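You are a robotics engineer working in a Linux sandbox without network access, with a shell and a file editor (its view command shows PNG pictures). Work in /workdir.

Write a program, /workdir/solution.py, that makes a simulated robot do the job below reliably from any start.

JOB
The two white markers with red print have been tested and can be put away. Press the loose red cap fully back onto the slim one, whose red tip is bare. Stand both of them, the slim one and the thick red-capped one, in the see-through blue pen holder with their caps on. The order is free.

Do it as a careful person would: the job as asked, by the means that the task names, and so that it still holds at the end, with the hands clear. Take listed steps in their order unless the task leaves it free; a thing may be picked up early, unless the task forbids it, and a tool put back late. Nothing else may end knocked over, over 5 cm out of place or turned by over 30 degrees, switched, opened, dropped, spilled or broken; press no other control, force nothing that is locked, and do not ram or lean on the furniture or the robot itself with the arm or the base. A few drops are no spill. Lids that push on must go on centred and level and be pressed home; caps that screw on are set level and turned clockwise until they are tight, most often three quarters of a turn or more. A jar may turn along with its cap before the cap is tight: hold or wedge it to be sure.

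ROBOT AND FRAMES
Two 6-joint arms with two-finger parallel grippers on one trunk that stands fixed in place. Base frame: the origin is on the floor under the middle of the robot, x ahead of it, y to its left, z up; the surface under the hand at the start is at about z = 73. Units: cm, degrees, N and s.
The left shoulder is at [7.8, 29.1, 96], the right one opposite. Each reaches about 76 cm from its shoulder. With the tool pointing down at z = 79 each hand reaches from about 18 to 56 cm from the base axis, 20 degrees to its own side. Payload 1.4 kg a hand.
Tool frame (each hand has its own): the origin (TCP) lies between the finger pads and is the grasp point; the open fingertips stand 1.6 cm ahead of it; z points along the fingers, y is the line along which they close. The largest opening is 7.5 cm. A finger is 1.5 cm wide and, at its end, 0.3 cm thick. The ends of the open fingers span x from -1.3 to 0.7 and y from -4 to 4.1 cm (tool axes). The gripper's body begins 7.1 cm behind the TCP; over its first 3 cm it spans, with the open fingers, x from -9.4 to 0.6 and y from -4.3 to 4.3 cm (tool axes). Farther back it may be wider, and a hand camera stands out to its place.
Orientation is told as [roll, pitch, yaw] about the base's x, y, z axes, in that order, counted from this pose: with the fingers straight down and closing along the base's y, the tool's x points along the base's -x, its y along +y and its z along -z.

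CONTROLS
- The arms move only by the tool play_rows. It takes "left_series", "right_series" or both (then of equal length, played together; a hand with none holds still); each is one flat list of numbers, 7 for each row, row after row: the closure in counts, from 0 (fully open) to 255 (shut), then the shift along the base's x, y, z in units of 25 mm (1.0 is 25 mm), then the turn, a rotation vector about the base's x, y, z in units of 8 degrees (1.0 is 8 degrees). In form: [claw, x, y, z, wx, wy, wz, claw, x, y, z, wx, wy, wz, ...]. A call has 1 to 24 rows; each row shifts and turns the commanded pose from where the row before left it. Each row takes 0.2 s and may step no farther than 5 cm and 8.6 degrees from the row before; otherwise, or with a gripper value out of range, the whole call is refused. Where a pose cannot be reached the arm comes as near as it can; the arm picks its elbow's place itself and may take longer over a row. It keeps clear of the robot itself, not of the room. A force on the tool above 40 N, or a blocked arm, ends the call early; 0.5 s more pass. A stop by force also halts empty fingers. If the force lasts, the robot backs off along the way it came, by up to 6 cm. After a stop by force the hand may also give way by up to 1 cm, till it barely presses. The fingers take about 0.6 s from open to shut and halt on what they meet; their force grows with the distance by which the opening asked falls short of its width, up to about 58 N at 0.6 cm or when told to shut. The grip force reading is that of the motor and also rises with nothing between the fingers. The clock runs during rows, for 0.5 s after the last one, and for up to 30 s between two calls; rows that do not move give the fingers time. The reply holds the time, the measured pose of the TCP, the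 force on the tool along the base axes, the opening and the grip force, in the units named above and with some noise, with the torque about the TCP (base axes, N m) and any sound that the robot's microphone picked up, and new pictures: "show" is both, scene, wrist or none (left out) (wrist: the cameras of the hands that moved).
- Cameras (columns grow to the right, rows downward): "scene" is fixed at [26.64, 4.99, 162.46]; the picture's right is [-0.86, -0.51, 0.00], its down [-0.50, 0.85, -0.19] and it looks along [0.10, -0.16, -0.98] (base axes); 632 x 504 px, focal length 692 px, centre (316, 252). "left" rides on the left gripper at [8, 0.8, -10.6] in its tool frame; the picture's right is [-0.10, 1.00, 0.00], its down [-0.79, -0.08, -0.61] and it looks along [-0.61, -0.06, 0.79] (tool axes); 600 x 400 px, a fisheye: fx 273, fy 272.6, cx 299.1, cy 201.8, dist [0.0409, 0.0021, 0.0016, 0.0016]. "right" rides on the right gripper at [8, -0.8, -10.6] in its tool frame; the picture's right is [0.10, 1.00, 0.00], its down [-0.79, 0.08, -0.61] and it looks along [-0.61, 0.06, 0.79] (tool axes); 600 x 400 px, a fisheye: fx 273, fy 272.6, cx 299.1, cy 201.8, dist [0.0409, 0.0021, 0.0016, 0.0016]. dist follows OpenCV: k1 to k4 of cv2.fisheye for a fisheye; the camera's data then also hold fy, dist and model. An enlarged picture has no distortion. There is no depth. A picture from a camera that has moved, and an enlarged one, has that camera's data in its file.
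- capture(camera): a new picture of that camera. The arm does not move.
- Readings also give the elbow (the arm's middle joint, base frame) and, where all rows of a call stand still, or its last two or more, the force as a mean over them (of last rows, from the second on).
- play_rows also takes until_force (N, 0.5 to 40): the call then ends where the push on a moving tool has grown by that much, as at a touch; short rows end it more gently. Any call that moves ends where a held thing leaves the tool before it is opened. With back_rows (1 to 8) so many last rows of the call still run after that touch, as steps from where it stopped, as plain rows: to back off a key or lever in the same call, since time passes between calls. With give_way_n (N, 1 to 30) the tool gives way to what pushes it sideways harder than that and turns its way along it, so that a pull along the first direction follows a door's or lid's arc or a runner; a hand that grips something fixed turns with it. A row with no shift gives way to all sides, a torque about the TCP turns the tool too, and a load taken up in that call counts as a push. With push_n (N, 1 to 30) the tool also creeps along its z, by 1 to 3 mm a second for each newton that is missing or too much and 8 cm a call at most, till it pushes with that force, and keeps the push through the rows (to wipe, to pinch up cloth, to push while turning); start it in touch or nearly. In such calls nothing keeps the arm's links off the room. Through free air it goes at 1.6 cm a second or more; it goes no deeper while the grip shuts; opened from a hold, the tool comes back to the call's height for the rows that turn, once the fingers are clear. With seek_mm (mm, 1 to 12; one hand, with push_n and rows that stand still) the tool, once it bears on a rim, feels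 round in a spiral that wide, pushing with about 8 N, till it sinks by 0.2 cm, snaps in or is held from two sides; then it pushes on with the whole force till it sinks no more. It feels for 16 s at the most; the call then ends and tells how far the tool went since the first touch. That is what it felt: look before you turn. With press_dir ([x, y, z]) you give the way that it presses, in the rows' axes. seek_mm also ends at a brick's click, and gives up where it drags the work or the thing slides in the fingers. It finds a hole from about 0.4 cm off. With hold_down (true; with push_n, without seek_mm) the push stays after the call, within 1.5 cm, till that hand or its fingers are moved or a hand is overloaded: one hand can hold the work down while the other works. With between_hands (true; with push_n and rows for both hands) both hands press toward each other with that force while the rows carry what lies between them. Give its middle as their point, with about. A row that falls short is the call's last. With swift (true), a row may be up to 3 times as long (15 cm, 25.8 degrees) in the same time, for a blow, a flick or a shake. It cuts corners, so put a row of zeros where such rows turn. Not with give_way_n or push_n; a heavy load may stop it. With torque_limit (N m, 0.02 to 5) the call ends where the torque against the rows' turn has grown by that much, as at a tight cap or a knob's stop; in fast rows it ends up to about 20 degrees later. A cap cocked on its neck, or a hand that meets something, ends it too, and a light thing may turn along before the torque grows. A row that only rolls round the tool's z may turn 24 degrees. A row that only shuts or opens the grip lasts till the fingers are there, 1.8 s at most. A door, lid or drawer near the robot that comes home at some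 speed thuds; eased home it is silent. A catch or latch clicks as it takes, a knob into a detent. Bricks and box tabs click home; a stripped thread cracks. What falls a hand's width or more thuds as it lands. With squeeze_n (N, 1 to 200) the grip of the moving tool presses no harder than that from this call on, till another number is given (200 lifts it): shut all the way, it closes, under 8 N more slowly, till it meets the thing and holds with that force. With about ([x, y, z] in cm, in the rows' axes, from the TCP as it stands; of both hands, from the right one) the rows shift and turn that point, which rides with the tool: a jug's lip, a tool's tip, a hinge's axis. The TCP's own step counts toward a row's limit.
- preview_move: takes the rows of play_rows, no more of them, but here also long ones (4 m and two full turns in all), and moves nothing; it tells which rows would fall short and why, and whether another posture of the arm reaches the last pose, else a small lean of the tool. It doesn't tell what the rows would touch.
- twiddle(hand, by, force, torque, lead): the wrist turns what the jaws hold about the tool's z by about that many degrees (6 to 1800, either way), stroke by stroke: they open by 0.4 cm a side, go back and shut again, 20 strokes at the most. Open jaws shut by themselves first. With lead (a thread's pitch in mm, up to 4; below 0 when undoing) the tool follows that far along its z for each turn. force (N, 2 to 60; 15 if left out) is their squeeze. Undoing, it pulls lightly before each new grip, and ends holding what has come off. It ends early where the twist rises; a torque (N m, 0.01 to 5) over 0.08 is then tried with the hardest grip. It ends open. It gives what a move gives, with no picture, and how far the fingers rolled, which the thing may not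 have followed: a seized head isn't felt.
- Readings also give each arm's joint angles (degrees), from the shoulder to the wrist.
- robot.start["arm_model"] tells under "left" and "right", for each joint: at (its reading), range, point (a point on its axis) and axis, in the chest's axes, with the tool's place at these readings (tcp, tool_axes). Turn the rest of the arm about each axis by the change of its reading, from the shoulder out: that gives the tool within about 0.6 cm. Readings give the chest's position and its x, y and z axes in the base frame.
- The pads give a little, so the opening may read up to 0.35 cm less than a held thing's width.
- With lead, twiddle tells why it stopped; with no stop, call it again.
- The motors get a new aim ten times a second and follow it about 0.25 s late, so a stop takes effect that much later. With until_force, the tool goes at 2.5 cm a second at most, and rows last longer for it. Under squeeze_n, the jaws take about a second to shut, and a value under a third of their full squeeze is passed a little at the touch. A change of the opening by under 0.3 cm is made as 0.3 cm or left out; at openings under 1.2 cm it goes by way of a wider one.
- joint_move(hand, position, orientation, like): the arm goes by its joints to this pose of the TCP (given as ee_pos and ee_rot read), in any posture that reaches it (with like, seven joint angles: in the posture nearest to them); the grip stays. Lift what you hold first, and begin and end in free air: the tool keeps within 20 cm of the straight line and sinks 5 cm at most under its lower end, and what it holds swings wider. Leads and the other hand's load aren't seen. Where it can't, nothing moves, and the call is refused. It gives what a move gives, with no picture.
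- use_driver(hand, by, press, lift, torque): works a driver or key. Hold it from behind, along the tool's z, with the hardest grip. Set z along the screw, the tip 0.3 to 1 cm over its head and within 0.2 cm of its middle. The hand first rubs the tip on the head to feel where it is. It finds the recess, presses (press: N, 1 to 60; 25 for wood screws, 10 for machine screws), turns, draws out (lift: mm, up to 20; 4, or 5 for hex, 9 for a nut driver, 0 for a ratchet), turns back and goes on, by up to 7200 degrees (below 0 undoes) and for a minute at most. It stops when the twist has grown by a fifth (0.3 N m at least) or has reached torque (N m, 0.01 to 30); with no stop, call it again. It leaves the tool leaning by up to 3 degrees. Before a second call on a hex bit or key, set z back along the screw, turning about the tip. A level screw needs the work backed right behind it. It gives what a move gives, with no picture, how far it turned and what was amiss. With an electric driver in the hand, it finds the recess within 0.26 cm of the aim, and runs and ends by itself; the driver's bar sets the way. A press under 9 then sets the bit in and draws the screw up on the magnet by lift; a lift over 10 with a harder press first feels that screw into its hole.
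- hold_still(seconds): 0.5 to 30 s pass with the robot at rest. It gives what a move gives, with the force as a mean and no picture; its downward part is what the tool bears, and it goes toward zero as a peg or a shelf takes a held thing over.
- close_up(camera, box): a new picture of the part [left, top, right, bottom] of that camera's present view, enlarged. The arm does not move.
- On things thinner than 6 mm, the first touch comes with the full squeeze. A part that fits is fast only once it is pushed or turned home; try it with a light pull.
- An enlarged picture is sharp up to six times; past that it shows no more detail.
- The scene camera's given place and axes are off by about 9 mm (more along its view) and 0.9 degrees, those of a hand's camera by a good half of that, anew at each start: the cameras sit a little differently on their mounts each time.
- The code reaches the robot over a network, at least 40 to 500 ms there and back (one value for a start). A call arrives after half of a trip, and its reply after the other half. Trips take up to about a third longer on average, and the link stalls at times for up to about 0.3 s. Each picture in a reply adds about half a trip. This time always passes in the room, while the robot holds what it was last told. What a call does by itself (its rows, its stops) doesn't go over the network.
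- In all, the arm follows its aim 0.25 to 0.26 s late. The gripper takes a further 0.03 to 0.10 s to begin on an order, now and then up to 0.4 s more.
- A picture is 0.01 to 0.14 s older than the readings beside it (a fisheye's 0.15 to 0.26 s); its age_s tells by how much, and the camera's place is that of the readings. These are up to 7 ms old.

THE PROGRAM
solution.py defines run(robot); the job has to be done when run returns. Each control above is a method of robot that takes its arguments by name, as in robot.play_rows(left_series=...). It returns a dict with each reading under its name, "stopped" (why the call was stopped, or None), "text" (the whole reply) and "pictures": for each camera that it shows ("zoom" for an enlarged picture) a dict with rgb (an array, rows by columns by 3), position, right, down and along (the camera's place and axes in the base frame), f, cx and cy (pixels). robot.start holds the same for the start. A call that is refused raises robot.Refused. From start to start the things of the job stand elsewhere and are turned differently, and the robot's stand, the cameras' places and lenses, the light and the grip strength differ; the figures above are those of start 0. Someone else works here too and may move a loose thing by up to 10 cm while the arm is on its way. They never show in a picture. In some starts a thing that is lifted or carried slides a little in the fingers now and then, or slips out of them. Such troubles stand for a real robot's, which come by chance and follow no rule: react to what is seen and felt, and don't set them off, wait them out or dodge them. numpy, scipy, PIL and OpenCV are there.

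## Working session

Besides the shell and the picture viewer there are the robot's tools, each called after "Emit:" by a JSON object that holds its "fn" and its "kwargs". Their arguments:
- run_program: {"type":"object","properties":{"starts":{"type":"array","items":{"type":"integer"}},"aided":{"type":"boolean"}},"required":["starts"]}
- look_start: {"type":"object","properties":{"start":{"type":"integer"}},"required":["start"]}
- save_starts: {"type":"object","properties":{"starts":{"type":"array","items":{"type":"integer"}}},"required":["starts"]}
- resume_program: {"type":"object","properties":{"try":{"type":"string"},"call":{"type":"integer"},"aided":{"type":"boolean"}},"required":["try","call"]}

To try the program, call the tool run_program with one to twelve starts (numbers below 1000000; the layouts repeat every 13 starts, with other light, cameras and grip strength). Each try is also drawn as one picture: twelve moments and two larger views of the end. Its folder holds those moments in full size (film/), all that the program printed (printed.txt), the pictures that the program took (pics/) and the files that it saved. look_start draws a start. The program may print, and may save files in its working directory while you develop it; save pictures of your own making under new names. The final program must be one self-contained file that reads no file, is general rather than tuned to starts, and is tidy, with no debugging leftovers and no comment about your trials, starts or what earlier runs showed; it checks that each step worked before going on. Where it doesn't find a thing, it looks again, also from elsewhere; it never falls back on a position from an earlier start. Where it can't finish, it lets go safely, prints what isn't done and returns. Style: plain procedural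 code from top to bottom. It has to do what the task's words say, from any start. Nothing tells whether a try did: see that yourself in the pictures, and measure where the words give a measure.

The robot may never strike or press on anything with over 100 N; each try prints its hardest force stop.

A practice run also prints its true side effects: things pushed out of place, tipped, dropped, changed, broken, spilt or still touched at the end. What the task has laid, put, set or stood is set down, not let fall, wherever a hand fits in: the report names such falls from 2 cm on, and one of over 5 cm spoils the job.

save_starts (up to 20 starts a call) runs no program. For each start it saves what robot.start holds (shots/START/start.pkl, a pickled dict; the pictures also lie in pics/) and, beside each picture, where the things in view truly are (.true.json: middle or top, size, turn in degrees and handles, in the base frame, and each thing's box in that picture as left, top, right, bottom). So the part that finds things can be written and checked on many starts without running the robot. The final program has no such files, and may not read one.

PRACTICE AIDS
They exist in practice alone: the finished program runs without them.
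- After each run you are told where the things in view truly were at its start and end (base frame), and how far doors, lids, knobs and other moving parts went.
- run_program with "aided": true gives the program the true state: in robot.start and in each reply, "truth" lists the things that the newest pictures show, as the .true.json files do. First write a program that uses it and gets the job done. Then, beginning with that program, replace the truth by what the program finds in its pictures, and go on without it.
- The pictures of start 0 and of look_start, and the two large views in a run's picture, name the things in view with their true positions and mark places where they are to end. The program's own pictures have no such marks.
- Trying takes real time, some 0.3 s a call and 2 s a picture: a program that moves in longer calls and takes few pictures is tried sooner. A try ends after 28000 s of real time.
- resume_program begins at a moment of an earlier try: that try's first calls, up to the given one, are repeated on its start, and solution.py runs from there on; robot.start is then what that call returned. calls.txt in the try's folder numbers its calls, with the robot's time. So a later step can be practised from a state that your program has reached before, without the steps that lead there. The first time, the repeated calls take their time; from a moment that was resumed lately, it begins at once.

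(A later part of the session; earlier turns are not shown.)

```bash
cd /workdir && cat src/c_motion.py src/d_look.py
```

```text
# ---------------------------------------------------------------- the arms

PAD = np.array([-0.3, 0.0, 1.0])  # tool frame: where the fingertips hold a round thing
OPENING = 4.0  # of the fingers, to take a thing or let it go
SAG = 1.5  # a hand may hang this much lower than it reads
BLOCKED = 3.0  # a hand that trails its aim by more than this is held up


def link_angles(arm, pose):
    """The six angles of the arm's links for a pose of the tool; NaN out of reach."""
    p, R = pose
    wrist = p + R @ arm["wrist"] - arm["base"]
    bearing = np.arctan2(wrist[1], wrist[0])
    out = np.array([np.cos(bearing), np.sin(bearing), 0.0])
    z = R[:, 2]
    pitch = np.arctan2(z @ out, z[2]) % (2 * np.pi)
    upper, fore, last = arm["links"]
    r, h = wrist @ out - arm["shoulder"] - last * np.sin(pitch), wrist[2] - last * np.cos(pitch)
    d = np.hypot(r, h)
    if not abs(upper - fore) < d < upper + fore:
        return np.full(6, np.nan)
    shoulder = np.arctan2(r, h) - np.arccos((upper ** 2 + d ** 2 - fore ** 2) / (2 * upper * d))
    elbow = np.pi - np.arccos((upper ** 2 + fore ** 2 - d ** 2) / (2 * upper * fore))
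    unrolled = out * np.cos(pitch) - UP * np.sin(pitch)
    swing = np.arcsin(np.clip(z[1] * out[0] - z[0] * out[1], -1, 1))
    roll = np.arctan2(-unrolled @ R[:, 1], unrolled @ R[:, 0])
    return np.degrees([bearing, shoulder, elbow, pitch - shoulder - elbow, swing, roll])


def make_arm(start, hand):
    model = start["arm_model"][hand]
    chest, origin = np.array(start["chest axes"]).T, np.array(start["chest position"])
    points = np.array(model["point"])[JOINTS] @ chest.T + origin
    axes = unit(np.array(model["axis"])[JOINTS] @ chest.T)
    pose = chest @ model["tcp"] + origin, Rotation.from_matrix(chest @ np.array(model["tool_axes"]).T).as_matrix()
    wrist, z = points[5] + axes[5] * ((points[4] - points[5]) @ axes[5]), pose[1][:, 2]
    arm = {"at": np.array(model["at"])[JOINTS], "range": np.array(model["range"])[JOINTS], "points": points,
           "axes": axes, "pose": pose, "wrist": pose[1].T @ (wrist - pose[0]),
           "base": np.r_[points[0, :2], points[1, 2]], "shoulder": np.linalg.norm((points[1] - points[0])[:2]),
           "links": np.linalg.norm(np.diff([points[1], points[2], points[3], wrist], axis=0), axis=1),
           "sign": np.sign([axes[0, 2], 1, 1, 1, axes[4] @ np.cross(z, axes[1]), axes[5] @ z])}
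    arm["zero"] = arm["at"] - arm["sign"] * link_angles(arm, pose)
    return arm


def joints_for(hand, pose):
    arm = state["arm"][hand]
    return arm["zero"] + arm["sign"] * link_angles(arm, pose)


def chain(hand, joints):
    """The tool's pose at these joint angles, and each joint's place and axis."""
    arm = state["arm"][hand]
    turns = Rotation.from_rotvec(arm["axes"] * np.radians(joints - arm["at"])[:, None]).as_matrix()
    R, t, points, axes = np.eye(3), np.zeros(3), [], []
    for point, axis, Q in zip(arm["points"], arm["axes"], turns):
        points.append(R @ point + t)
        axes.append(R @ axis)
        R, t = R @ Q, t + R @ (point - Q @ point)
    return (R @ arm["pose"][0] + t, R @ arm["pose"][1]), np.array(points), np.array(axes)


def joint_margin(hand, pose):
    """Degrees to the nearest joint limit. An almost straight elbow counts for less, since it has little reach to give."""
    joints, limits = joints_for(hand, pose), state["arm"][hand]["range"]
    margins = np.r_[joints - limits[:, 0], limits[:, 1] - joints, ((joints[2] - limits[2, 0]) / 12) ** 2 - 4]
    return -99.0 if np.isnan(margins).any() else float(margins.min())


def hand_pose(hand):
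    reply = state["reply"]
    R = Rotation.from_euler("xyz", reply[hand + "_ee_rot"], degrees=True).as_matrix() @ DOWN
    return np.array(reply[hand + "_ee_pos"], float), R


def joint_lag(hand):
    """By how much each joint's aim leads the joint."""
    return joints_for(hand, state["aim"][hand]) - joints_for(hand, hand_pose(hand))


def nudged(hand, pose, degrees):
    """The pose with each joint turned on by so much."""
    joints = joints_for(hand, pose)
    if np.isnan(joints).any():
        return pose
    (p0, R0), (p, R) = chain(hand, joints)[0], chain(hand, joints + degrees)[0]
    return pose[0] + p - p0, R @ R0.T @ pose[1]


def finger_gap(hand):
    return float(state["reply"][hand + "_finger_gap"])


def in_hand(hand):
    """The held thing in the base frame."""
    return to_base(state["held"][hand], hand_pose(hand))


def raised(pose, height):
    return pose[0] + UP * height, pose[1]


def other_hand(hand):
    return HANDS[1 - HANDS.index(hand)]


# ---------------------------------------------------------------- keeping clear

def hand_spheres(gap, held=None):
    """The hand as spheres (x, y, z, radius) in the tool frame; the first two are the fingertips."""
    finger = [(-0.3, 1.0, 0.3), (0.0, -0.5, 0.5), (-1.2, -0.5, 0.5), (-0.1, -2.3, 0.75), (-2.6, -2.3, 0.6),
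              (-0.4, -4.2, 1.05), (-2.6, -4.2, 1.0), (-4.8, -4.2, 0.9)] + [(x, -6.1, 1.3) for x in (-0.6, -3.1, -5.6, -8.1)]
    spheres = [(x, side * (gap / 2 + r), z, r) for x, z, r in finger for side in (-1, 1)]
    spheres += [(x, y, -8.4, 1.5) for x in (-0.8, -3.2, -5.6, -8.0) for y in (-2.9, 0, 2.9)]
    spheres += [(-4.4, 0, -12, 3.5), (-4.4, 0, -16.6, 5), (-4.4, 0, -23, 6), (2, 0, -12.5, 1.3), (5, 0, -12, 1.3), (8.6, 0, -11.4, 2.4)]
    if held:
        spheres += [(*along(held, s), RADIUS[held["name"]]) for s in np.linspace(0.5, LENGTH[held["name"]] - 0.5, 7)]
    return np.array(spheres)


def placed_spheres(spheres, pose):
    return pose[0] + spheres[:, :3] @ pose[1].T, spheres[:, 3]


def arm_spheres(hand, pose, spheres):
    """The hand's spheres placed at a pose, with more for the forearm and the wrist."""
    points, radii = placed_spheres(spheres, pose)
    places = chain(hand, np.nan_to_num(joints_for(hand, pose)))[1]
    return np.r_[points, np.linspace(places[2], places[3], 5), places[4:5]], np.r_[radii, 7.5, 7.5, 7.5, 6.5, 5.5, 6.0]


def outside(out, over):
    """The distance to a block for points so far out from its side and over its top."""
    return np.where((out > 0) & (over > 0), np.hypot(out, over), np.maximum(out, over))


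def clearance(points, radii, ignore=None):
    """The least distance from these spheres to the robot's plate, the wall, the holder and the job's things."""
    distances = [outside(points[:, 0] - PLATE_EDGE, points[:, 2] - PLATE_TOP), points[:, 1] - RIGHT_LIMIT]
    if state["holder"]:
        top = state["holder"]["top"]
        distances.append(outside(np.linalg.norm((points - top)[:, :2], axis=1) - HOLDER_RADIUS, points[:, 2] - RIM))
        for offset in state["stored"].values():
            distances.append(segment_distance(points, top + offset, top + offset + 1.7 * UP) - 2.0)
    for name, thing in state["things"].items():
        if name != ignore:
            distances.append(segment_distance(points, *ends(thing)) - RADIUS[name])
    return float(np.min(np.array(distances) - radii))


def distance_between(first, second):
    """The least distance between two sets of placed spheres."""
    return float(np.min(np.linalg.norm(first[0][:, None] - second[0], axis=2) - first[1][:, None] - second[1]))


# ---------------------------------------------------------------- moving

def take_aim(hand):
    """Reckon the aim anew from where the hand is, as at the start and after a stop."""
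    state["aim"][hand], state["slack"][hand] = hand_pose(hand), np.array([-SLACK, SLACK]) / 2


def trailing(hand):
    """How far the hand is from its aim."""
    return float(np.linalg.norm(state["aim"][hand][0] - hand_pose(hand)[0]))


def play(hand, poses, rest=0, **options):
    """Take the aim through these poses, a row for each. False if the arm stopped short or lost what it held."""
    rows, (p0, R0) = [], state["aim"][hand]
    for p, R in poses:
        rows.append([state["claw"][hand], *((p - p0) / 2.5), *(turn_vector(R @ R0.T) / 8)])
        p0, R0 = p, R
    rows += [[state["claw"][hand], 0, 0, 0, 0, 0, 0]] * rest
    for i in range(0, len(rows), 24):
        series = [float(v) for row in rows[i:i + 24] for v in row]
        reply = state["reply"] = state["robot"].play_rows(**{hand + "_series": series}, **options)
        state["snapped"] |= "snap" in reply["text"]
        state["aim"][hand] = poses[min(i + 24, len(poses)) - 1] if poses else (p0, R0)
        debug_reply(hand, reply)
        dropped = [side for side in HANDS if state["held"][side] and finger_gap(side) < 0.6]
        for side in dropped:
            state["held"][side] = None
            debug("DROPPED", side)
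        if reply["stopped"] or "out of reach" in reply["text"]:
            take_aim(hand)
            return False
        if dropped:
            return False
    return True


def line(start, end, step):
    """Poses along the straight line from start to end, at most step apart."""
    shift, swing = end[0] - start[0], turn_vector(end[1] @ start[1].T)
    n = int(max(np.linalg.norm(shift) / step, np.linalg.norm(swing) / 6)) + 1
    return [(start[0] + shift * i / n, Rotation.from_rotvec(np.radians(swing) * i / n).as_matrix() @ start[1])
            for i in range(1, n + 1)]


def relax(hand):
    """Stop pressing on what the hand touches."""
    return play(hand, line(state["aim"][hand], nudged(hand, hand_pose(hand), state["slack"][hand].mean(0)), 1.0))


def steer(hand, pose, step=1.0):
    """Move the hand straight to the pose. False if it is out of reach or something is in the way.

    Friction holds a joint until its aim leads it by the slack, which differs between the two ways of turning.
    The slack is taken up first, and measured anew from how the joints followed."""
    start, lag, (low, high) = hand_pose(hand), joint_lag(hand), state["slack"][hand]
    before = joints_for(hand, start)
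    way = joints_for(hand, pose) - before
    if np.isnan(way + lag).any():
        return False
    lead = np.where(way > 0.05, high, np.where(way < -0.05, low, np.clip(lag, low, high)))
    aims = line(state["aim"][hand], nudged(hand, start, lead), 3.0) if np.abs(lead - lag).max() > 0.3 else []
    if not play(hand, aims + [nudged(hand, stop, lead) for stop in line(start, pose, step)]):
        return False
    if trailing(hand) > BLOCKED:
        debug("BLOCKED steer", trailing(hand))
        relax(hand)
        return False
    moved, lag = joints_for(hand, hand_pose(hand)) - before, joint_lag(hand)
    state["slack"][hand] = np.array([np.fmin(np.where(moved < -0.1, lag, low), lag), np.fmax(np.where(moved > 0.1, lag, high), lag)])
    debug_steer(hand, pose, start)
    return True


def settle(hand, pose, tolerance=0.15, tries=3):
    """Steer the hand till it is at the pose. False if something is in the way."""
    for _ in range(tries):
        p, R = hand_pose(hand)
        if np.linalg.norm(pose[0] - p) < tolerance and np.linalg.norm(turn_vector(pose[1] @ R.T)) < 8 * tolerance:
            break
        if not steer(hand, pose):
            return False
    return True


def rise(hand, height, step=1.5):
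    return steer(hand, raised(hand_pose(hand), height), step)


def lower(hand, pose, beyond, axis=UP, step=0.4):
    """Go down the axis to the pose and at most `beyond` farther, till something bears the hand.

    Returns how far above the pose the hand came to rest; None if the arm was stopped."""
    height, held_up, free_slack = (hand_pose(hand)[0] - pose[0]) @ axis, 0.0, state["slack"][hand]
    while height > 0.15 - beyond and held_up < (1.1 if height < 0.6 else 1.8) * step:
        if not steer(hand, (pose[0] + max(height - step, -beyond) * axis, pose[1])):
            return None
        before, height = height, (hand_pose(hand)[0] - pose[0]) @ axis
        held_up = max(0.0, held_up + 0.7 * min(step, before + beyond) - max(0.0, before - height))
        if held_up == 0:
            free_slack = state["slack"][hand]
    state["slack"][hand] = free_slack
    return float(height)


def push(hand, pose, point, force):
    """Aim so far beyond the pose that the hand, held up there, presses at the point with that force (N)."""
    _, places, axes = chain(hand, joints_for(hand, hand_pose(hand)))
    twist = np.degrees(np.cross(axes, (point - places) / 100) @ force / STIFFNESS)
    low, high = state["slack"][hand]
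    return play(hand, line(state["aim"][hand], nudged(hand, pose, twist + low + (high - low) * ramp(twist, -0.3, 0.3)), 1.0))


def set_opening(hand, gap):
    """The fingers go to this opening with the hand's next move."""
    state["claw"][hand] = 255 * max(0.0, 1 - gap / 7.5)


def grip(hand, gap, squeeze=200):
    """Open the fingers to gap, or shut them with 0."""
    set_opening(hand, gap)
    play(hand, [], 2, squeeze_n=squeeze)


def joint_path(hand, poses):
    """Row-sized steps from pose to pose, even in the joints; None if one is out of reach."""
    path = []
    for a, b in zip(poses, poses[1:]):
        qa, qb = joints_for(hand, a), joints_for(hand, b)
        if np.isnan(qa + qb).any():
            return None
        if np.abs(qb - qa).max() < 0.01:
            continue
        n = int(max(np.abs(qb - qa).max() / 9, np.linalg.norm(b[0] - a[0]) / 3.5)) + 1
        while True:
            leg = [chain(hand, qa + (qb - qa) * i / n)[0] for i in range(1, n)] + [b]
            if all(np.linalg.norm(d[0] - c[0]) < 3.8 and np.trace(d[1] @ c[1].T) > 1 + 2 * np.cos(np.radians(8.4))
                   for c, d in zip([a] + leg, leg)):
                break
            n += 1 + n // 10
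        path += leg
    return path


def lifted(hand, pose, spheres, floor):
    """The pose raised till all of the hand is above floor, drawn toward the shoulder if reach needs it."""
    points, radii = placed_spheres(spheres, pose)
    p, R = raised(pose, max(0.0, floor - np.min(points[:, 2] - radii)))
    inward = unit(across(state["arm"][hand]["base"] - p, UP))
    options = [(p + inward * d, R) for d in (0, 2, 4, 7, 10, 14, -3, -6)]
    return next((o for o in options if joint_margin(hand, o) > 0), pose)


def parking_pose(hand):
    side = 1 if hand == "left" else -1
    place = [31.0, side * 24.0, 88.0] if state["held"][hand] else [25.0, side * 30.0, 95.0]
    return np.array(place), turn([0, 1, 0], -10) @ DOWN


def travel(hand, goal):
    """Go to a pose over the things on the desk, by the shortest of a few ways that keeps clear."""
    if joint_margin(hand, goal) < 0:
        return False
    start, other = state["aim"][hand], other_hand(hand)
    spheres = hand_spheres(max(finger_gap(hand), 7.5 * (1 - state["claw"][hand] / 255)), state["held"][hand])
    neighbour = arm_spheres(other, hand_pose(other), hand_spheres(finger_gap(other), state["held"][other]))

    def room(pose):
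        points, radii = placed_spheres(spheres, pose)
        return np.array([clearance(points - SAG * UP, radii), distance_between(arm_spheres(hand, pose, spheres), neighbour),
                         np.min(points[:, 2] - radii) - DESK - 6])

    wanted = np.minimum(3.0, np.minimum(room(start), room(goal)) - 0.3)
    best, best_room = None, -np.inf
    for floor, detour in [(9, 0), (13, 0), (18, 0), (24, 0), (18, 1)]:
        stops = [start, lifted(hand, start, spheres, DESK + floor)] + [raised(parking_pose(hand), 6)] * detour
        path = joint_path(hand, stops + [lifted(hand, goal, spheres, DESK + floor), goal])
        if path is not None:
            spare = min(np.min(room(pose) - wanted) for pose in [start] + path)
            if spare > best_room:
                best, best_room = path, spare
            if spare >= 0:
                break
    debug("travel", hand, goal[0], "rows", best and len(best), "spare", best_room)
    if best_room < -1.5 or not play(hand, best):
        return False
    debug("   travel lag", trailing(hand))
    if trailing(hand) > BLOCKED:
        debug("BLOCKED travel", trailing(hand))
        play(hand, ([start] + best)[-2:-6:-1])
        take_aim(hand)
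        return False
    if len(best) > 1:
        last_way = joints_for(hand, best[-1]) - joints_for(hand, best[-2])
        width = np.clip(np.diff(state["slack"][hand], axis=0)[0], 0.5 * SLACK, 2 * SLACK)
        state["slack"][hand] = np.nan_to_num(joint_lag(hand) + width * (np.array([[0], [1]]) - ramp(last_way, -0.5, 0.5)))
    return True


def park(hand):
    if not state["held"][hand]:
        set_opening(hand, max(OPENING, finger_gap(hand)))
    if np.linalg.norm(state["aim"][hand][0] - parking_pose(hand)[0]) > 1 and not travel(hand, parking_pose(hand)):
        rise(hand, 5)
        travel(hand, parking_pose(hand))


# ---------------------------------------------------------------- looking

def mounted_view(camera, picture):
    """The view of a new picture, from where its camera truly sits."""
    view = make_view(picture)
    if camera in HANDS:
        view["position"] += hand_pose(camera)[1] @ state["mount"][camera]
    return view


def look(camera):
    reply = state["robot"].capture(camera=camera)
    debug_count(reply)
    return mounted_view(camera, reply["pictures"][camera])


def camera_view(camera, pose=None):
    """A camera's data as it stands now, or with its hand at that pose."""
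    view = state["cameras"][camera]
    if camera not in HANDS:
        return view
    (p, R), (offset, axes) = pose or hand_pose(camera), state["lens"][camera]
    right, down, ahead = axes @ R.T
    return dict(view, position=p + R @ offset, right=right, down=down, along=ahead)


def look_closely(camera, points, margin):
    """An enlarged view of these points, with margin (cm) all round; the plain view if they fill it."""
    view, points = camera_view(camera), np.array(points)
    pixels, size = project(view, points), np.array(view["rgb"].shape[1::-1])
    pad = margin / pixel_size(view, points.mean(0))
    low, high = np.maximum(pixels.min(0) - pad, 0), np.minimum(pixels.max(0) + pad, size)
    if np.min(high - low) < 12 or np.max(high - low) > 330:
        return look(camera)
    reply = state["robot"].close_up(camera=camera, box=[int(v) for v in (*low, *high)])
    debug_count(reply)
    return mounted_view(camera, reply["pictures"]["zoom"])


def viewing_pose(hand, target, bearing, slope, distance):
    """The pose from which the hand's camera sees the target along that bearing, looking down at that slope."""
    def sight(degrees):
        return heading(bearing) * np.cos(np.radians(degrees)) - UP * np.sin(np.radians(degrees))

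    offset, axes = state["lens"][hand]
    ahead, right = sight(slope - 20), heading(bearing + 90)
    R = Rotation.from_matrix(np.array([right, np.cross(ahead, right), ahead]).T @ axes).as_matrix()
    return target - distance * sight(slope) - R @ offset, R


def on_desk(thing, view):
    """The thing slid along the line of sight to where it rests on the desk."""
    name, ray = thing["name"], middle(thing) - view["position"]
    height, axis = (LENGTH[name] / 2, UP) if stands(thing) else (RADIUS[name], unit(across(thing["axis"], UP)))
    centre = view["position"] + ray * (DESK + height - view["position"][2]) / ray[2]
    return make_thing(name, centre - axis * LENGTH[name] / 2, axis, thing["score"])


def is_taken(view, guess):
    """Is the guess's red part just the sight of another thing that is known?"""
    pixel = project(view, along(guess, LENGTH[guess["name"]] - (0.4 if guess["name"] == "bare" else 2.1)))
    known = [ends(thing) for thing in state["things"].values()]
    known += [ends(in_hand(hand)) for hand in HANDS if state["held"][hand]]
    reaches = [1.3] * len(known)
    if state["stored"] and state["holder"]:
        known.append([state["holder"]["top"] - 8 * UP, state["holder"]["top"] + 2 * UP])
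        reaches.append(HOLDER_RADIUS)
    return any(segment_distance(pixel, *project(view, line)) * pixel_size(view, line[1]) < reach
               for line, reach in zip(known, reaches))


def find_thing(camera, view, name):
    """The thing as it lies or stands on the desk; None if this camera does not show it."""
    guesses = rough_guesses(view, name, False) + (rough_guesses(view, name, True) if name == "cap" else [])
    guesses = [guess for guess in guesses if guess["score"] > 0.2 and not is_taken(view, guess)]
    guesses.sort(key=lambda guess: 0.25 * stands(guess) - guess["score"])  # a standing cap's outline also fits into a lying cap
    fits = []
    for guess in guesses[:4]:
        if fits and max(fit["score"] for fit in fits) > SURE:
            break
        close = look_closely(camera, ends(guess), 2.5)
        fit = fit_thing(close, guess, [0.6, 0.5, 0.8], [2 if stands(guess) else 6, 2], [0.4, 0.2, 0.1])
        fits.append(on_desk(mouth_first(close, fit) if name == "cap" and not stands(fit) else fit, close))
        if stands(fit):
            fits[-1]["clip"] = clip_direction(close, fit)
            debug("   clip", fits[-1]["clip"])
        debug("   find", camera, "rough", guess["score"], show(fits[-1]))
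    return max((fit for fit in fits if fit["score"] > FOUND), key=lambda fit: fit["score"], default=None)


def find_holder(camera, view):
    for spot in blue_spots(view):
        close = look_closely(camera, [spot], 9)
        holder = fit_holder(close, spot, 4, 3 if camera in HANDS else 0.7)
        debug("   holder", holder)
        if holder["score"] > FOUND:
            ray = holder["top"] - close["position"]
            return dict(holder, top=holder["top"] + ray * (RIM - holder["top"][2]) / ray[2])
    return None


def lookouts():
    """Poses from which the hands' cameras see the working part of the desk."""
    return [(hand, viewing_pose(hand, np.array([x, y, DESK]), bearing, 60, 32))
            for hand, x, y, bearing in [("right", 46, -12, 20), ("left", 46, 8, -25), ("right", 56, -8, 25), ("left", 54, 18, -10)]]


def survey(names, wanted):
    """Look for the holder and these things with the scene camera; if a wanted one is missing, with the hands' too."""
    for hand in HANDS:
        park(hand)
    state["things"], state["holder"] = {}, None
    for camera, pose in [("scene", None)] + lookouts():
        if pose and not travel(camera, pose):
            continue
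        view = look(camera)
        state["holder"] = state["holder"] or find_holder(camera, view)
        for name in names:
            thing = state["things"].get(name) or find_thing(camera, view, name)
            if thing:
                state["things"][name] = thing
        if pose:
            park(camera)
        else:
            state["free"] = free_desk(view, state["things"].values())
        if state["holder"] and all(name in state["things"] for name in wanted):
            return


def check_grip(hand, sideways=0.07):
    """Measure how the held thing sits in the fingers. False if it is not there."""
    if not state["held"][hand]:
        return False
    pose = hand_pose(hand)
    guess = to_base(state["held"][hand], pose)
    view = look_closely(hand, ends(guess), 2)
    span, depth, swing = ((0, CLIP), 0.1, 1) if guess["name"] == "cap" else (None, 0.2, 2)
    fit = fit_thing(view, guess, [0.6, sideways, depth], [6 * sideways, swing], [0.4, 0.2, 0.1, 0.05], pose[1][:, 1], span)
    debug("   grip", hand, state["held"][hand], "->", to_tool(fit, pose), "gap", finger_gap(hand))
    if fit["score"] > AS_EXPECTED:
        state["held"][hand] = to_tool(fit, pose)
    return fit["score"] > AS_EXPECTED


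def offset_by_sights(sights, doubt):
    """How one upright thing is offset from another and how it leans from it, out of two views.

    Each sight (line of sight, offset, lean) counts only across its line. doubt draws the lean toward none."""
    rows, offsets, leans = [], [], []
    for ray, offset, lean in sights:
        _, upward, sideways = frame(unit(ray), UP).T
        rows += [sideways, 0.3 * upward]
        offsets += [row @ offset for row in rows[-2:]]
        leans.append(sideways @ lean)
    offset = np.linalg.lstsq(np.array(rows), np.array(offsets), rcond=None)[0]
    lean = np.linalg.lstsq(np.r_[rows[::2], doubt * np.eye(3)], np.r_[leans, 0, 0, 0], rcond=None)[0]
    debug("   offset", offset, "resid", np.array(rows) @ offset - offsets, "tilts", np.degrees(leans), "lean", np.degrees(lean))
    return offset, lean
```

```bash
cd /workdir && cat src/e_plan.py
```

```text
# ---------------------------------------------------------------- choosing grips and places

def grip_at(name, s, slope):
    """A thing in the tool frame, pinched at s, its axis turned by slope from the tool's x toward the wrist."""
    axis = np.array([np.cos(np.radians(slope)), 0.0, -np.sin(np.radians(slope))])
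    return make_thing(name, PAD - s * axis, axis)


def placing_pose(held, foot, axis, side):
    """The tool's pose that puts the held thing there, with the fingers closing along side."""
    R = frame(axis, side) @ frame(held["axis"], [0, 1, 0]).T
    return foot - R @ held["foot"], R


def closing_sides(held, thing):
    """Directions in which the fingers may close on a thing on the desk, each with a cost."""
    if stands(thing):
        clip = thing.get("clip", UP)  # a cap that is pinched on its clip may shoot out
        return [(3 * ramp(abs(side @ clip), 0.4, 0.9) ** 2 + 0.5 * (side @ clip) ** 2, side) for side in heading(np.arange(0, 360, 10.0))]
    level = np.cross(thing["axis"], UP) * np.sign(held["axis"][0])
    return [((roll / 10) ** 2, turn(thing["axis"], roll) @ level) for roll in (0, -7, 7, -14, 14)]


def free_room(points):
    """The least distance from these points to where the desk is not bare."""
    cells = np.clip((2 * np.array(points)[:, :2] + [0, 100]).astype(int), 0, np.array(state["free"].shape) - 1)
    return float(state["free"][cells[:, 0], cells[:, 1]].min(initial=10))


def crowding(spheres, pose):
    """A cost for the hand's low parts coming near other things on the desk."""
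    points, radii = placed_spheres(spheres, pose)
    return np.exp(-free_room(points[points[:, 2] - radii < DESK + 2.7]))


def nearness(hand, pose, spheres):
    """A cost for the arm coming near the other one where that is parked."""
    other = other_hand(hand)
    parked = arm_spheres(other, parking_pose(other), hand_spheres(OPENING, state["held"][other]))
    return np.exp((5 - distance_between(arm_spheres(hand, raised(pose, 6), spheres), parked)) / 1.5)


def risk(hand, pose, rise, spheres, ignore=None):
    """How cramped the hand is at the pose, and its joints up to `rise` over it; infinite where it cannot be."""
    joints = joint_margin(hand, pose)
    if joints < 2:
        return np.inf
    points, radii = placed_spheres(spheres, pose)
    margins = np.array([(min(joints, joint_margin(hand, raised(pose, rise))) - 2) / 6,
                        (clearance(points, radii, ignore) - 0.2) / 1.3,
                        (np.min((points[:, 2] - radii)[6:]) - DESK - 0.2) / 0.8])
    return float(np.exp(-margins) @ [2, 4, 1]) if margins.min() > 0 else np.inf


def cheapest(options):
    """The option whose first item, its cost, is least; None if none is feasible. After failures the choice varies."""
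    return min((option for option in options if option[0] < np.inf), default=None,
               key=lambda option: option[0] + 0.5 * state["failures"] * state["dice"].random())


def best_grasp(thing, grips):
    """Of the grips (cost, hand, thing in the tool frame), the easiest here: cost, hand, grip and closing side."""
    spheres, options = hand_spheres(OPENING), []
    for later, hand, held in grips:
        for extra, side in closing_sides(held, thing):
            pose = placing_pose(held, thing["foot"], thing["axis"], side)
            cost = later + extra + risk(hand, pose, 7, spheres, thing["name"])
            if cost < np.inf:
                options.append((cost + 1.5 * crowding(spheres, pose) + nearness(hand, pose, spheres), hand, held, side))
    return cheapest(options)


def best_place(hand, grips):
    """Where to put the held thing down so that it can be taken with one of the grips: cost and tool pose."""
    held, spheres, options = state["held"][hand], hand_spheres(OPENING), []
    name = held["name"]
    standing = name == "cap" and abs(held["axis"][2]) > 0.5
    for centre in level_grid(np.arange(29, 47, 4.0), np.arange(-18, 19, 4.0), DESK).reshape(-1, 3):
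        for axis in [UP] if standing else heading(np.arange(0, 360, 30.0)):
            thing = make_thing(name, centre if standing else centre + RADIUS[name] * UP - axis * LENGTH[name] / 2, axis)
            points = np.linspace(*ends(thing), 6)
            room = min(free_room(points) + 1, clearance(points, np.zeros(6)))
            for extra, side in closing_sides(held, thing)[::2 if standing else 5] * (room > 1):
                pose = placing_pose(held, thing["foot"], axis, side)
                cost = risk(hand, pose, 5, spheres) + 2 * np.exp(1 - room / 1.5) + 2 * crowding(spheres, pose)
                cost += nearness(hand, pose, spheres) + np.linalg.norm(pose[0] - hand_pose(hand)[0]) / 200
                options.append((cost, pose, thing))
    ranked = []
    for cost, pose, thing in sorted((o for o in options if o[0] < np.inf), key=lambda option: option[0])[:120]:
        again = best_grasp(thing, grips)
        ranked.append((cost + (again[0] if again else 5 + angle(thing["axis"], [0, -1, 0]) / 30), pose))
    return cheapest(ranked)


def compartments(holder):
    """Offsets from the holder's axis to the middle of each of its empty compartments."""
    offsets = 2.46 * heading(holder["spin"] + (SPOKES + np.r_[SPOKES[1:], 360]) / 2)
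    return [o for o in offsets if all(np.linalg.norm(o - used) > 1.8 for used in state["stored"].values())]


def best_insertion(hand, held):
    """How to stand the held marker in the holder: cost, the compartment's offset and the closing side."""
    spheres, options = hand_spheres(OPENING - 1), []
    inward = heading(-65.0 if hand == "left" else 65.0)  # fingers that point this way leave room for the other hand to watch
    for offset in compartments(state["holder"]):
        foot = state["holder"]["top"] + offset - (RIM - HOLDER_FLOOR) * UP
        for side in heading(np.arange(0, 360, 10.0)):
            pose = placing_pose(held, foot, UP, side)
            cost = risk(hand, pose, 17, spheres)
            if cost < np.inf:
                cost += 0.5 * risk(hand, (pose[0] - 5 * pose[1][:, 2], pose[1]), 4, spheres)
                cost += 0.6 * (1 - pose[1][:, 2] @ inward) + 0.03 * (2.46 - offset @ pose[1][:, 2]) * (not state["stored"])
                options.append((cost, offset, side))
    return cheapest(options)


def storing_grips(name):
    """Grips by the cap's end that let a hand stand the marker in the holder."""
    grips = [(hand, grip_at(name, 12.2, slope)) for hand in HANDS for slope in (156, 164, 172)]
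    plans = [best_insertion(hand, held) for hand, held in grips]
    least = min((plan[0] for plan in plans if plan), default=0)
    return [(plan[0] - least, *grip) for plan, grip in zip(plans, grips) if plan]


def moving_grips(thing):
    """Grips from above with which a free hand can move a thing to a better place."""
    name = thing["name"]
    holds = [(2.8, 100), (2.8, 112)] if stands(thing) else [(LENGTH[name] * part, slope) for part in (0.35, 0.5, 0.65)
                                                           for slope in (-15, 0, 20, 160, 180, 195)]
    return [(0.0, hand, grip_at(name, *hold)) for hand in HANDS if not state["held"][hand] for hold in holds]


def standing_grips():
    """The grip that lets the right hand stand the bare marker on the desk, with its neck free."""
    return [(0.0, "right", grip_at("bare", 7.5, 20))]


def capping_grips():
    """Grips from above that let the left hand push the cap on."""
    return [(0.0, "left", grip_at("cap", 2.8, 112)), (0.3, "left", grip_at("cap", 2.8, 118))]


def righting_grips():
    """Slanting grips that let a free hand stand a lying cap on its mouth."""
    return [(0.0, hand, grip_at("cap", 3.4, 144)) for hand in HANDS if not state["held"][hand]]


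def best_lookouts(hand, working_pose):
    """Two poses, well apart, from which the hand's camera watches the other hand work over the holder, with their cost."""
    worker, spheres, choices = other_hand(hand), hand_spheres(7.5), []
    busy = [arm_spheres(worker, raised(working_pose, -drop), hand_spheres(OPENING, state["held"][worker])) for drop in (0, 13)]
    ahead = unit(across(working_pose[1][:, 2], UP))
    for bearing in np.arange(-110, 111, 10.0):
        options = []
        for slope in (30, 38, 46, 54):
            for distance in (26, 30, 34, 40):
                pose = viewing_pose(hand, state["holder"]["top"], bearing, slope, distance)
                cost = risk(hand, pose, 0, spheres)
                if cost < np.inf:
                    room = min(distance_between(arm_spheres(hand, pose, spheres), arm) for arm in busy)
                    cost += np.exp((3 - room) / 1.5) + (heading(bearing) @ ahead) ** 4 + distance / 30 + abs(slope - 42) / 40
                    options.append((cost if room > 3 else np.inf, bearing, pose))
        choices += filter(None, [cheapest(options)])
    return cheapest([(a[0] + b[0] + 0.6 / np.sin(np.radians(a[1] - b[1])) ** 2, a[2], b[2])
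                     for a in choices for b in choices if 20 <= a[1] - b[1] <= 120])


def best_capping():
    """Where the right hand stands the marker and how the left brings the cap: cost, spot and both closing sides."""
    marker, cap = state["held"]["right"], state["held"]["left"]
    if (PAD - marker["foot"]) @ marker["axis"] > SHOULDER - 1.2:  # the fingers are where the cap has to go
        return None
    spheres, options = hand_spheres(1.2), []
    for spot in level_grid(np.arange(27, 40, 2.0), np.arange(-8, 11, 2.0), DESK).reshape(-1, 3):
        for marker_side in heading(np.arange(18, 31, 4.0)):
            below = placing_pose(marker, spot, UP, marker_side)
            cost = risk("right", below, 4, spheres) + np.exp(1.5 - free_room([spot]))
            cost += 0.5 * np.exp(-free_room([below[0] + below[1] @ [-9.4, 0, -7.1]]) / 2)
            for cap_side in heading(np.arange(-55, -29, 5.0)) if cost < np.inf else []:
                above = placing_pose(cap, spot + SHOULDER * UP, UP, cap_side)
                hands = distance_between(placed_spheres(spheres, below), placed_spheres(spheres, above))
                arms = distance_between(arm_spheres("right", below, spheres[:0]), arm_spheres("left", above, spheres[:0]))
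                cramped = 2 * np.exp(-hands) + np.exp((6 - arms) / 2)
                options.append((cost + risk("left", above, 8, spheres) + cramped, spot, marker_side, cap_side))
    return cheapest(options)
```

```bash
cd /workdir && cat src/f_job.py src/g_run.py
```

```text
# ---------------------------------------------------------------- taking and putting down

def reach_for(hand, held, side):
    """Bring the open fingers round a thing on the desk, guided by the hand's camera. Returns the tool's pose there, or None."""
    thing, spheres = state["things"][held["name"]], hand_spheres(OPENING)
    p, R = raised(placing_pose(held, thing["foot"], thing["axis"], side), 7)
    away = unit(across(p - state["holder"]["top"], UP))  # till its camera has seen the thing, the hand may be centimetres off
    aside = min((0, 1.5, 3), key=lambda d: risk(hand, (p + d * away, R), 0, spheres) + d / 15)
    set_opening(hand, OPENING)
    if not travel(hand, (p + aside * away, R)):
        return None
    looks = [(3, 1.3, [0.9, 0.5, 0.25, 0.12]), (1.5, 0.4, [0.4, 0.2, 0.1, 0.06]), (0, 0.3, [0.25, 0.12, 0.06])]
    for height, spread, bands in looks if stands(thing) else looks[:2]:
        view = look_closely(hand, ends(thing), 2.5 + 2 * spread)
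        shift, swing = ([0.6, spread, spread], [3, 3]) if stands(thing) else ([spread, spread, 0.6], [2 + 2 * spread, 2])
        thing = fit_thing(view, thing, shift, swing, bands)
        debug("   pick", show(thing), "at", hand_pose(hand)[0], "aside", aside)
        pose = placing_pose(held, thing["foot"], thing["axis"], side)
        if thing["score"] < SEEN or not steer(hand, raised(pose, height), 1.5):
            return None
        if height < 3 and not settle(hand, raised(pose, height), 0.25, 3):
            return None
    if stands(thing):
        debug("   off", np.linalg.norm(pose[0] - hand_pose(hand)[0]))
        return pose if np.linalg.norm(pose[0] - hand_pose(hand)[0]) < 0.6 else None
    height = lower(hand, pose, 1.3)
    debug("   touch", height)
    return pose if height is not None and height < 1.45 else None


def pick(hand, held, side):
    """Take a thing off the desk with that grip."""
    name, pose = held["name"], reach_for(hand, held, side)
    if pose:
        if name == "cap":
            grip(hand, 0, 20)
        grip(hand, 0)
    debug("   gap", finger_gap(hand))
    if abs(finger_gap(hand) - 2 * RADIUS[name] + 0.1) > 0.35:
        grip(hand, OPENING)
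        rise(hand, 5)
        return False
    del state["things"][name]
    state["held"][hand] = held
    rise(hand, 4.5)
    if state["held"][hand] and not check_grip(hand, 0.25):
        set_down(hand, pose)
    return state["held"][hand] is not None


def set_down(hand, pose):
    """From just above the pose, lower the held thing till the desk bears it, let go and rise."""
    steer(hand, raised(pose, 1.8))
    height = lower(hand, pose, 1.5)
    debug("   set down", height)
    relax(hand)
    state["held"][hand] = None
    grip(hand, OPENING)
    rise(hand, 5)


def put_down(hand, grips):
    """Put the held thing on a free part of the desk, if possible where one of the grips can take it."""
    place = best_place(hand, grips)
    debug("put down", place and place[0])
    if place and travel(hand, raised(place[1], 4)):
        set_down(hand, place[1])
    return not state["held"][hand]


def take(name, grips):
    """Take the thing with one of the grips. Where these are cramped, first move it to a better place."""
    thing = state["things"][name]
    grasp, easy = best_grasp(thing, grips), best_grasp(thing, moving_grips(thing))
    debug("take", name, grasp, "easy", easy and easy[0])
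    if easy and (not grasp or grasp[0] > easy[0] + (3 if name == "cap" else 1)):
        debug("stage", name, easy)
        if not (pick(*easy[1:]) and put_down(easy[1], grips) and find_again([name])):
            return False
        grasp = best_grasp(state["things"][name], grips)
        debug("take", name, grasp)
    return bool(grasp) and pick(*grasp[1:])


def holding(name):
    """The hand that holds the thing, if any."""
    return next((hand for hand in HANDS if state["held"][hand] and state["held"][hand]["name"] == name), None)


def find_again(wanted, others=()):
    """Survey the desk for all that should lie on it, then for others. True if the holder and the wanted things are known."""
    names = [name for name in ("thick", "slim") if name not in state["stored"] and (name == "thick" or state["capped"])]
    names += [] if state["capped"] else ["bare", "cap"]
    survey([name for name in (*names, *others) if not holding(name)], [name for name in wanted if not holding(name)])
    debug("SURVEY", state["holder"] and state["holder"]["top"], [show(t) for t in state["things"].values()])
    debug_truth("red ink", "slim permanent marker cap", "pen holder")
    return state["holder"] is not None and all(name in state["things"] or holding(name) for name in wanted)


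# ---------------------------------------------------------------- the cap onto the slim marker

def take_marker_and_cap():
    """The cap into the left hand and the bare marker into the right."""
    if not find_again(["bare", "cap"]):
        return False
    state["snapped"] = False
    if not holding("cap") and not take("cap", capping_grips() if stands(state["things"]["cap"]) else righting_grips()):
        return False
    if holding("cap") == "right" or state["held"]["left"]["axis"][2] > -0.8:
        put_down(holding("cap"), capping_grips())
        return False
    park("left")
    return holding("cap") and (holding("bare") or take("bare", standing_grips()))


def stand_marker(spot, side):
    """Stand the bare marker on its butt, still in the right hand, so that the desk takes the push."""
    if not (travel("right", raised(placing_pose(state["held"]["right"], spot, UP, side), 4.5)) and check_grip("right")):
        return False
    pose = placing_pose(state["held"]["right"], spot, UP, side)
    height = lower("right", pose, 2) if steer("right", raised(pose, 3)) else None
    debug("stand", height)
    return height is not None and height > -1.8


def bring_cap(side):
    """Bring the cap roughly over the nib, by the left hand's camera. Returns the marker as that camera has it."""
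    marker = in_hand("right")
    pose = placing_pose(state["held"]["left"], along(marker, NIB + 3), UP, side)
    beyond = unit(across(-pose[1][:, 0], UP))  # from here the cap does not hide the nib from the camera
    if not (travel("left", (pose[0] + 1.2 * beyond, pose[1])) and check_grip("left")):
        return None
    view = look_closely("left", [along(marker, 8), along(marker, NIB)], 5)
    normal = np.cross(UP, along(marker, NIB) - view["position"])
    marker = fit_thing(view, marker, [0.9, 1.6, 1.6], [4, 2], [0.25, 0.15, 0.08, 0.05], normal, (CLEAR, NIB))
    debug("   nib for left", show(marker), "for right", show(in_hand("right")))
    if marker["score"] < SEEN:
        return None
    pose = placing_pose(state["held"]["left"], along(marker, NIB + 2.2), UP, side)
    return marker if settle("left", pose, 0.3, 2) else None


def sight_of_cap(camera, marker, cap, mouth, spread):
    """The marker as that hand's camera sees it, and the sight of the cap's mouth from the marker's axis at `mouth`.

    What the camera's own hand holds is well known; the other thing is searched within spread. None if one is not seen."""
    view = look_closely(camera, [along(marker, CLEAR), along(cap, 2.5)], 1 + 2 * spread)
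    normal = np.cross(UP, along(marker, mouth) - view["position"])
    own, foreign = ([0.2, 0.15, 0.1], [1.5, 1]), ([spread] * 3, [4, 2])
    bands = [0.25, 0.15, 0.08, 0.04]
    marker_spread = ([0.05, spread / 2, 0.05], [0.2, 0.2]) if mouth < NIB else own if camera == "right" else foreign
    if camera == "left" or mouth > NIB - 1:  # lower down, the cap and the fingers hide the marker from the right camera
        marker = fit_thing(view, marker, *marker_spread, bands, normal, (CLEAR, min(NIB, mouth - 0.6)))
    cap = fit_thing(view, cap, *(own if camera == "left" else foreign), bands, normal, (0, CLIP))
    debug("   sight", camera, show(marker), show(cap))
    if marker["score"] < AS_EXPECTED or cap["score"] < PARTLY_HIDDEN:
        return None
    point = along(marker, mouth)
    return marker, ((point if camera == "left" else cap["foot"]) - view["position"], cap["foot"] - point, cap["axis"] - marker["axis"])


def thread_cap(marker_for_left):
    """Lead the cap's mouth over the nib, down the cone and onto the neck, sighting it with both cameras at each halt.

    Returns the marker's axis as the left hand has to follow it; None if the cap does not get onto the neck."""
    halts, tolerances = (NIB + 1, NIB - 0.5, NECK + 0.3, NECK - 0.6), (0.25, 0.15, 0.09)
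    skew = np.zeros(3)  # how far the cap drifts aside for each centimetre that it rises
    mouth, halt, risen = NIB + 2.2, 0, 0.0
    cap = dict(in_hand("left"), foot=along(in_hand("right"), mouth))
    for i in range(20):
        right = sight_of_cap("right", in_hand("right"), cap, mouth, 0.3 if i else 0.7)
        left = sight_of_cap("left", marker_for_left, in_hand("left"), mouth, 0.3)
        if not (right and left):
            return None
        marker, marker_for_left, axis = right[0], left[0], right[0]["axis"]
        state["held"]["right"] = to_tool(marker, hand_pose("right"))
        offset, lean = offset_by_sights([right[1], left[1]], 0.1)
        skew += across(along(marker, mouth) + offset - cap["foot"], axis) * risen / (risen ** 2 + 1.5)
        cap = make_thing("cap", along(marker, mouth) + offset, axis)
        mouth, miss, way = mouth + offset @ axis, across(offset, axis), unit(axis - skew)
        debug("thread", "halt", halt, "mouth", mouth, "miss", miss, np.linalg.norm(miss), "lean", angle(axis + lean, axis), "way", way)
        debug_truth("red ink slim permanent marker", "slim permanent marker cap")
        if mouth < NECK - 0.3:
            return way
        (p, R), pivot = hand_pose("left"), in_hand("left")["foot"]
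        if halt < 2:  # lower down, too little of the marker shows to tell how the cap leans from it
            in_line = aligning(axis + lean, axis) @ R
        stuck = halt and mouth > halts[halt] + 0.3 or halt == 3
        centred = not stuck and np.linalg.norm(miss) < tolerances[halt] and np.linalg.norm(turn_vector(in_line @ R.T)) < 3
        onward = centred and mouth < halts[halt] + 0.4
        halt += 1 if onward else -1 if stuck else 0
        pose = pivot + in_line @ R.T @ (p - pivot) - miss + (halts[halt] - mouth) * way, in_line
        if not (lower("left", pose, 0, way) is not None if onward else settle("left", pose, 0.06, 3)):
            return None
        moved = in_hand("left")["foot"] - pivot
        risen = moved @ axis
        cap["foot"], mouth = cap["foot"] + moved + skew * risen, mouth + risen
    return None


def cap_on_marker():
    """The cap as the right hand's camera shows it on the marker in that hand; None if it is not there."""
    marker = in_hand("right")
    guess = make_thing("cap", along(marker, SHOULDER + 0.3), marker["axis"])
    view = look_closely("right", [along(marker, 8), along(guess, CAP_LENGTH)], 1)
    normal = np.cross(UP, guess["foot"] - view["position"])
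    cap = fit_thing(view, guess, [0.5, 0.1, 0.1], [2, 1], [0.4, 0.2, 0.1, 0.05], normal)
    debug("   seat", show(cap), (cap["foot"] - marker["foot"]) @ marker["axis"])
    return cap if cap["score"] > AS_EXPECTED else None


def press_cap(way):
    """Push the cap along the marker's axis, harder step by step till it is heard to snap, and ease off again."""
    p, R = hand_pose("left")
    if lower("left", (p - 0.7 * way, R), 0, way) is None:
        return
    start, mouth, drift = hand_pose("left"), in_hand("left")["foot"], np.zeros(3)
    for force in (7, 14, 21, 28):
        offset = start[0] - hand_pose("left")[0]
        drift += 0.5 * across(offset, way)
        pushed = push("left", (start[0] + drift - way * (offset @ way), start[1]), mouth, -force * way)
        debug("   press", force, hand_pose("left")[0] - start[0], "F", state["reply"]["left_ft_force"], "R", hand_pose("right")[0])
        if not pushed or state["snapped"] and force > 20:
            break
    push("left", (start[0] - way * ((start[0] - hand_pose("left")[0]) @ way) / 2, start[1]), mouth, 0 * way)


def join_cap_and_marker():
    """With both in hand: stand the marker, press the cap on, and let go of the cap if it has snapped home."""
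    plan = best_capping()
    debug("capping", plan)
    if not plan:
        put_down("right", standing_grips())
        return
    _, spot, marker_side, cap_side = plan
    if not stand_marker(spot, marker_side):
        return
    debug_save("align", plan=plan)
    marker = bring_cap(cap_side)
    way = marker and thread_cap(marker)
    if way is not None:
        press_cap(way)
    if state["snapped"]:
        state["held"]["left"] = None
        grip("left", OPENING)
    rise("left", 5.5, 1.0)
    debug_truth("red ink slim permanent marker", "slim permanent marker cap")
    loose = not state["snapped"] and not holding("cap") and holding("bare") and cap_on_marker()
    if loose:  # the cap has slid out of the fingers onto the neck
        state["things"]["cap"] = loose
        pick("left", capping_grips()[0][2], cap_side)


def cap_marker():
    """One attempt to press the cap onto the slim marker and lay that down."""
    if take_marker_and_cap():
        join_cap_and_marker()
    park("left")
    state["capped"] = state["snapped"] and (not holding("bare") or cap_on_marker() is not None)
    if state["capped"] and holding("bare"):
        state["held"]["right"]["name"] = "slim"
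        put_down("right", storing_grips("slim"))
    return state["capped"]


# ---------------------------------------------------------------- a marker into the holder

def sight_of_holder(hand, offset):
    """The other hand's sight of the carried marker's butt from a compartment's mouth; None if it does not see both."""
    marker, known = in_hand(hand), state["holder"]
    view = look_closely(other_hand(hand), [known["top"], along(marker, 9)], 7)
    holder = fit_holder(view, known["top"], 7, 3, known["spin"])
    seen = fit_upright_marker(view, dict(marker, foot=marker["foot"] + 0.5 * (holder["top"] - known["top"])))
    debug("   watch", holder, show(seen), "own", show(marker))
    debug_truth("red ink", "pen holder")
    if holder["score"] < FOUND or seen["score"] < SEEN or np.linalg.norm(seen["foot"] - holder["top"]) > 12.5:
        return None
    upright = aligning(holder["axis"], UP)
    offset = turn(UP, holder["spin"] - known["spin"]) @ offset
    return upright @ (seen["foot"] - view["position"]), upright @ (seen["foot"] - holder["top"]) - offset, upright @ seen["axis"] - UP


def enter_holder(hand, offset, side, lookouts):
    """Bring the marker's butt through a compartment's mouth. Returns the tool's pose for the butt at the rim, or None."""
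    for _ in range(3):
        sights = [travel(other_hand(hand), pose) and sight_of_holder(hand, offset) for pose in lookouts]
        if not all(sights) or not state["held"][hand]:
            return None
        lookouts = lookouts[::-1]
        miss, lean = offset_by_sights(sights, 0.4)
        butt = in_hand(hand)["foot"]
        if np.linalg.norm((butt - miss - state["holder"]["top"] - offset)[:2]) > 4:
            return None
        for part in (1, 0.5, 0):  # the lean is taken out as far as the arm reaches
            held = to_tool(make_thing(state["held"][hand]["name"], butt, UP + part * lean), hand_pose(hand))
            pose = placing_pose(held, butt - miss, UP, side)
            if min(joint_margin(hand, raised(pose, height)) for height in (miss[2], HOLDER_FLOOR - RIM)) > 0:
                break
        debug("   part", part)
        if not (steer(hand, raised(pose, max(miss[2], 1.5))) and settle(hand, raised(pose, 1.5), 0.25, 2)):
            return None
        sight = state["held"][hand] and sight_of_holder(hand, offset)
        if not sight:
            return None
        expected = to_base(held, hand_pose(hand))["foot"] - to_base(held, pose)["foot"]
        surprise = across(sight[1] - expected, unit(sight[0]))
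        debug("enter", "miss", miss, "surprise", surprise)
        if np.linalg.norm(surprise) < 0.9:
            pose = pose[0] - surprise, pose[1]
            height = lower(hand, pose, 1.8, UP, 0.5)
            debug("   rim", height)
            debug_truth("red ink", "pen holder")
            if height is None or height < -1.5:
                return height and pose
            rise(hand, 2)
    return None


def stand_in_holder(hand, bottom):
    """Lower the marker to the holder's floor, let go and draw back. False if it does not get down."""
    for height in (6.5, 4, 1.5):
        if not steer(hand, raised(bottom, height)) or hand_pose(hand)[0][2] > bottom[0][2] + height + 0.8:
            break
    height = lower(hand, bottom, 1.5)
    debug("   floor", height)
    debug_truth("red ink", "pen holder")
    if state["held"][hand] and hand_pose(hand)[0][2] > bottom[0][2] + 1.8:
        return False
    relax(hand)
    state["held"][hand] = None
    grip(hand, OPENING - 0.8)
    p, R = hand_pose(hand)
    steer(hand, (p - 5 * R[:, 2] + UP, R))
    return True


def seen_in_holder(camera, name):
    """Does the camera show the marker's cap standing out of its compartment?"""
    top = state["holder"]["top"]
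    guess = make_thing(name, top + state["stored"][name] - (RIM - HOLDER_FLOOR) * UP, UP)
    view = look_closely(camera, [top, top + 4 * UP], 7)
    normal = np.cross(UP, top - view["position"])
    fit = fit_thing(view, guess, [1.2, 1.8, 1.0], [8, 5], [0.9, 0.5, 0.25, 0.12], normal, (10.3, LENGTH[name]))
    debug("   in holder", camera, show(fit))
    return fit["score"] > SEEN


def store_marker(name):
    """One attempt to stand a capped marker in the holder."""
    if not find_again([name]):
        return False
    if not holding(name) and not take(name, storing_grips(name)):
        return False
    hand = holding(name)
    watcher = other_hand(hand)
    plan = best_insertion(hand, state["held"][hand])
    debug("insertion", hand, plan)
    if plan:
        _, offset, side = plan
        over = placing_pose(state["held"][hand], state["holder"]["top"] + offset + (7.5 if state["stored"] else 5) * UP, UP, side)
        plan = best_lookouts(watcher, over)
        debug("lookouts", plan and [plan[0], plan[1][0], plan[2][0]])
    if not plan:
        put_down(hand, storing_grips(name))
        return False
    if not (travel(hand, over) and check_grip(hand)):
        return False
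    debug_save("insert", plan=plan)
    set_opening(watcher, 7.5)
    at_rim = enter_holder(hand, offset, side, plan[1:])
    released = at_rim and stand_in_holder(hand, raised(at_rim, HOLDER_FLOOR - RIM))
    if released:
        state["stored"][name] = offset
    elif state["held"][hand]:
        rise(hand, max(0.0, over[0][2] - hand_pose(hand)[0][2]))
    confirmed = released and seen_in_holder(watcher, name)
    park(watcher)
    return confirmed or (released and name not in look_for_strays([name]))


def look_for_strays(names):
    """Which of these markers lie on the desk after all? They no longer count as stored."""
    find_again([], names)
    strays = [name for name in names if name in state["things"]]
    for name in strays:
        del state["stored"][name]
    return strays


# ---------------------------------------------------------------- the job

def begin(robot):
    start = robot.start
    state.clear()
    state.update(robot=robot, reply=start, cameras=start["pictures"], things={}, holder=None, free=None,
                 stored={}, capped=False, snapped=False, failures=0, dice=np.random.default_rng(0),
                 arm={}, aim={}, slack={}, claw={}, mount={}, lens={}, held=dict.fromkeys(HANDS))
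    for hand in HANDS:
        picture = start["pictures"][hand]
        p, R = hand_pose(hand)
        take_aim(hand)
        state["arm"][hand] = make_arm(start, hand)
        state["claw"][hand] = 0
        state["mount"][hand] = mount_error(make_view(picture), (p, R))
        state["lens"][hand] = R.T @ (picture["position"] - p) + state["mount"][hand], camera_axes(picture) @ R


def attempt(tries, step, *arguments):
    """Try a step till it works, so many times at most."""
    for failures in range(tries):
        state["failures"] = failures
        try:
            if step(*arguments):
                return True
        except state["robot"].Refused as refusal:
            print("A call was refused:", refusal)
        debug("FAILED", step.__name__, arguments)
    return False


def empty_hands():
    """Put down what the hands still hold: on a free part of the desk, else right below."""
    for hand in HANDS:
        if state["held"][hand] and not attempt(3, put_down, hand, []):
            lowest = min(end[2] for end in ends(in_hand(hand)))
            set_down(hand, raised(hand_pose(hand), DESK + 0.5 - lowest))
        park(hand)
    return True


def run(robot):
    begin(robot)
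    for _ in range(ROUNDS):
        if "thick" not in state["stored"]:
            attempt(TRIES, store_marker, "thick")
            attempt(2, empty_hands)
        if not state["capped"] and not attempt(TRIES, cap_marker):
            attempt(2, empty_hands)
        if state["capped"] and "slim" not in state["stored"]:
            attempt(TRIES, store_marker, "slim")
            attempt(2, empty_hands)
        attempt(1, look_for_strays, list(state["stored"]))
        if len(state["stored"]) == 2:
            break
    debug_truth("red ink", "slim permanent marker cap", "pen holder")
    if not state["capped"]:
        print("Not done: the cap is not on the slim marker.")
    for name in ("thick", "slim"):
        if name not in state["stored"]:
            print(f"Not done: the {name} marker does not stand in the holder.")
```

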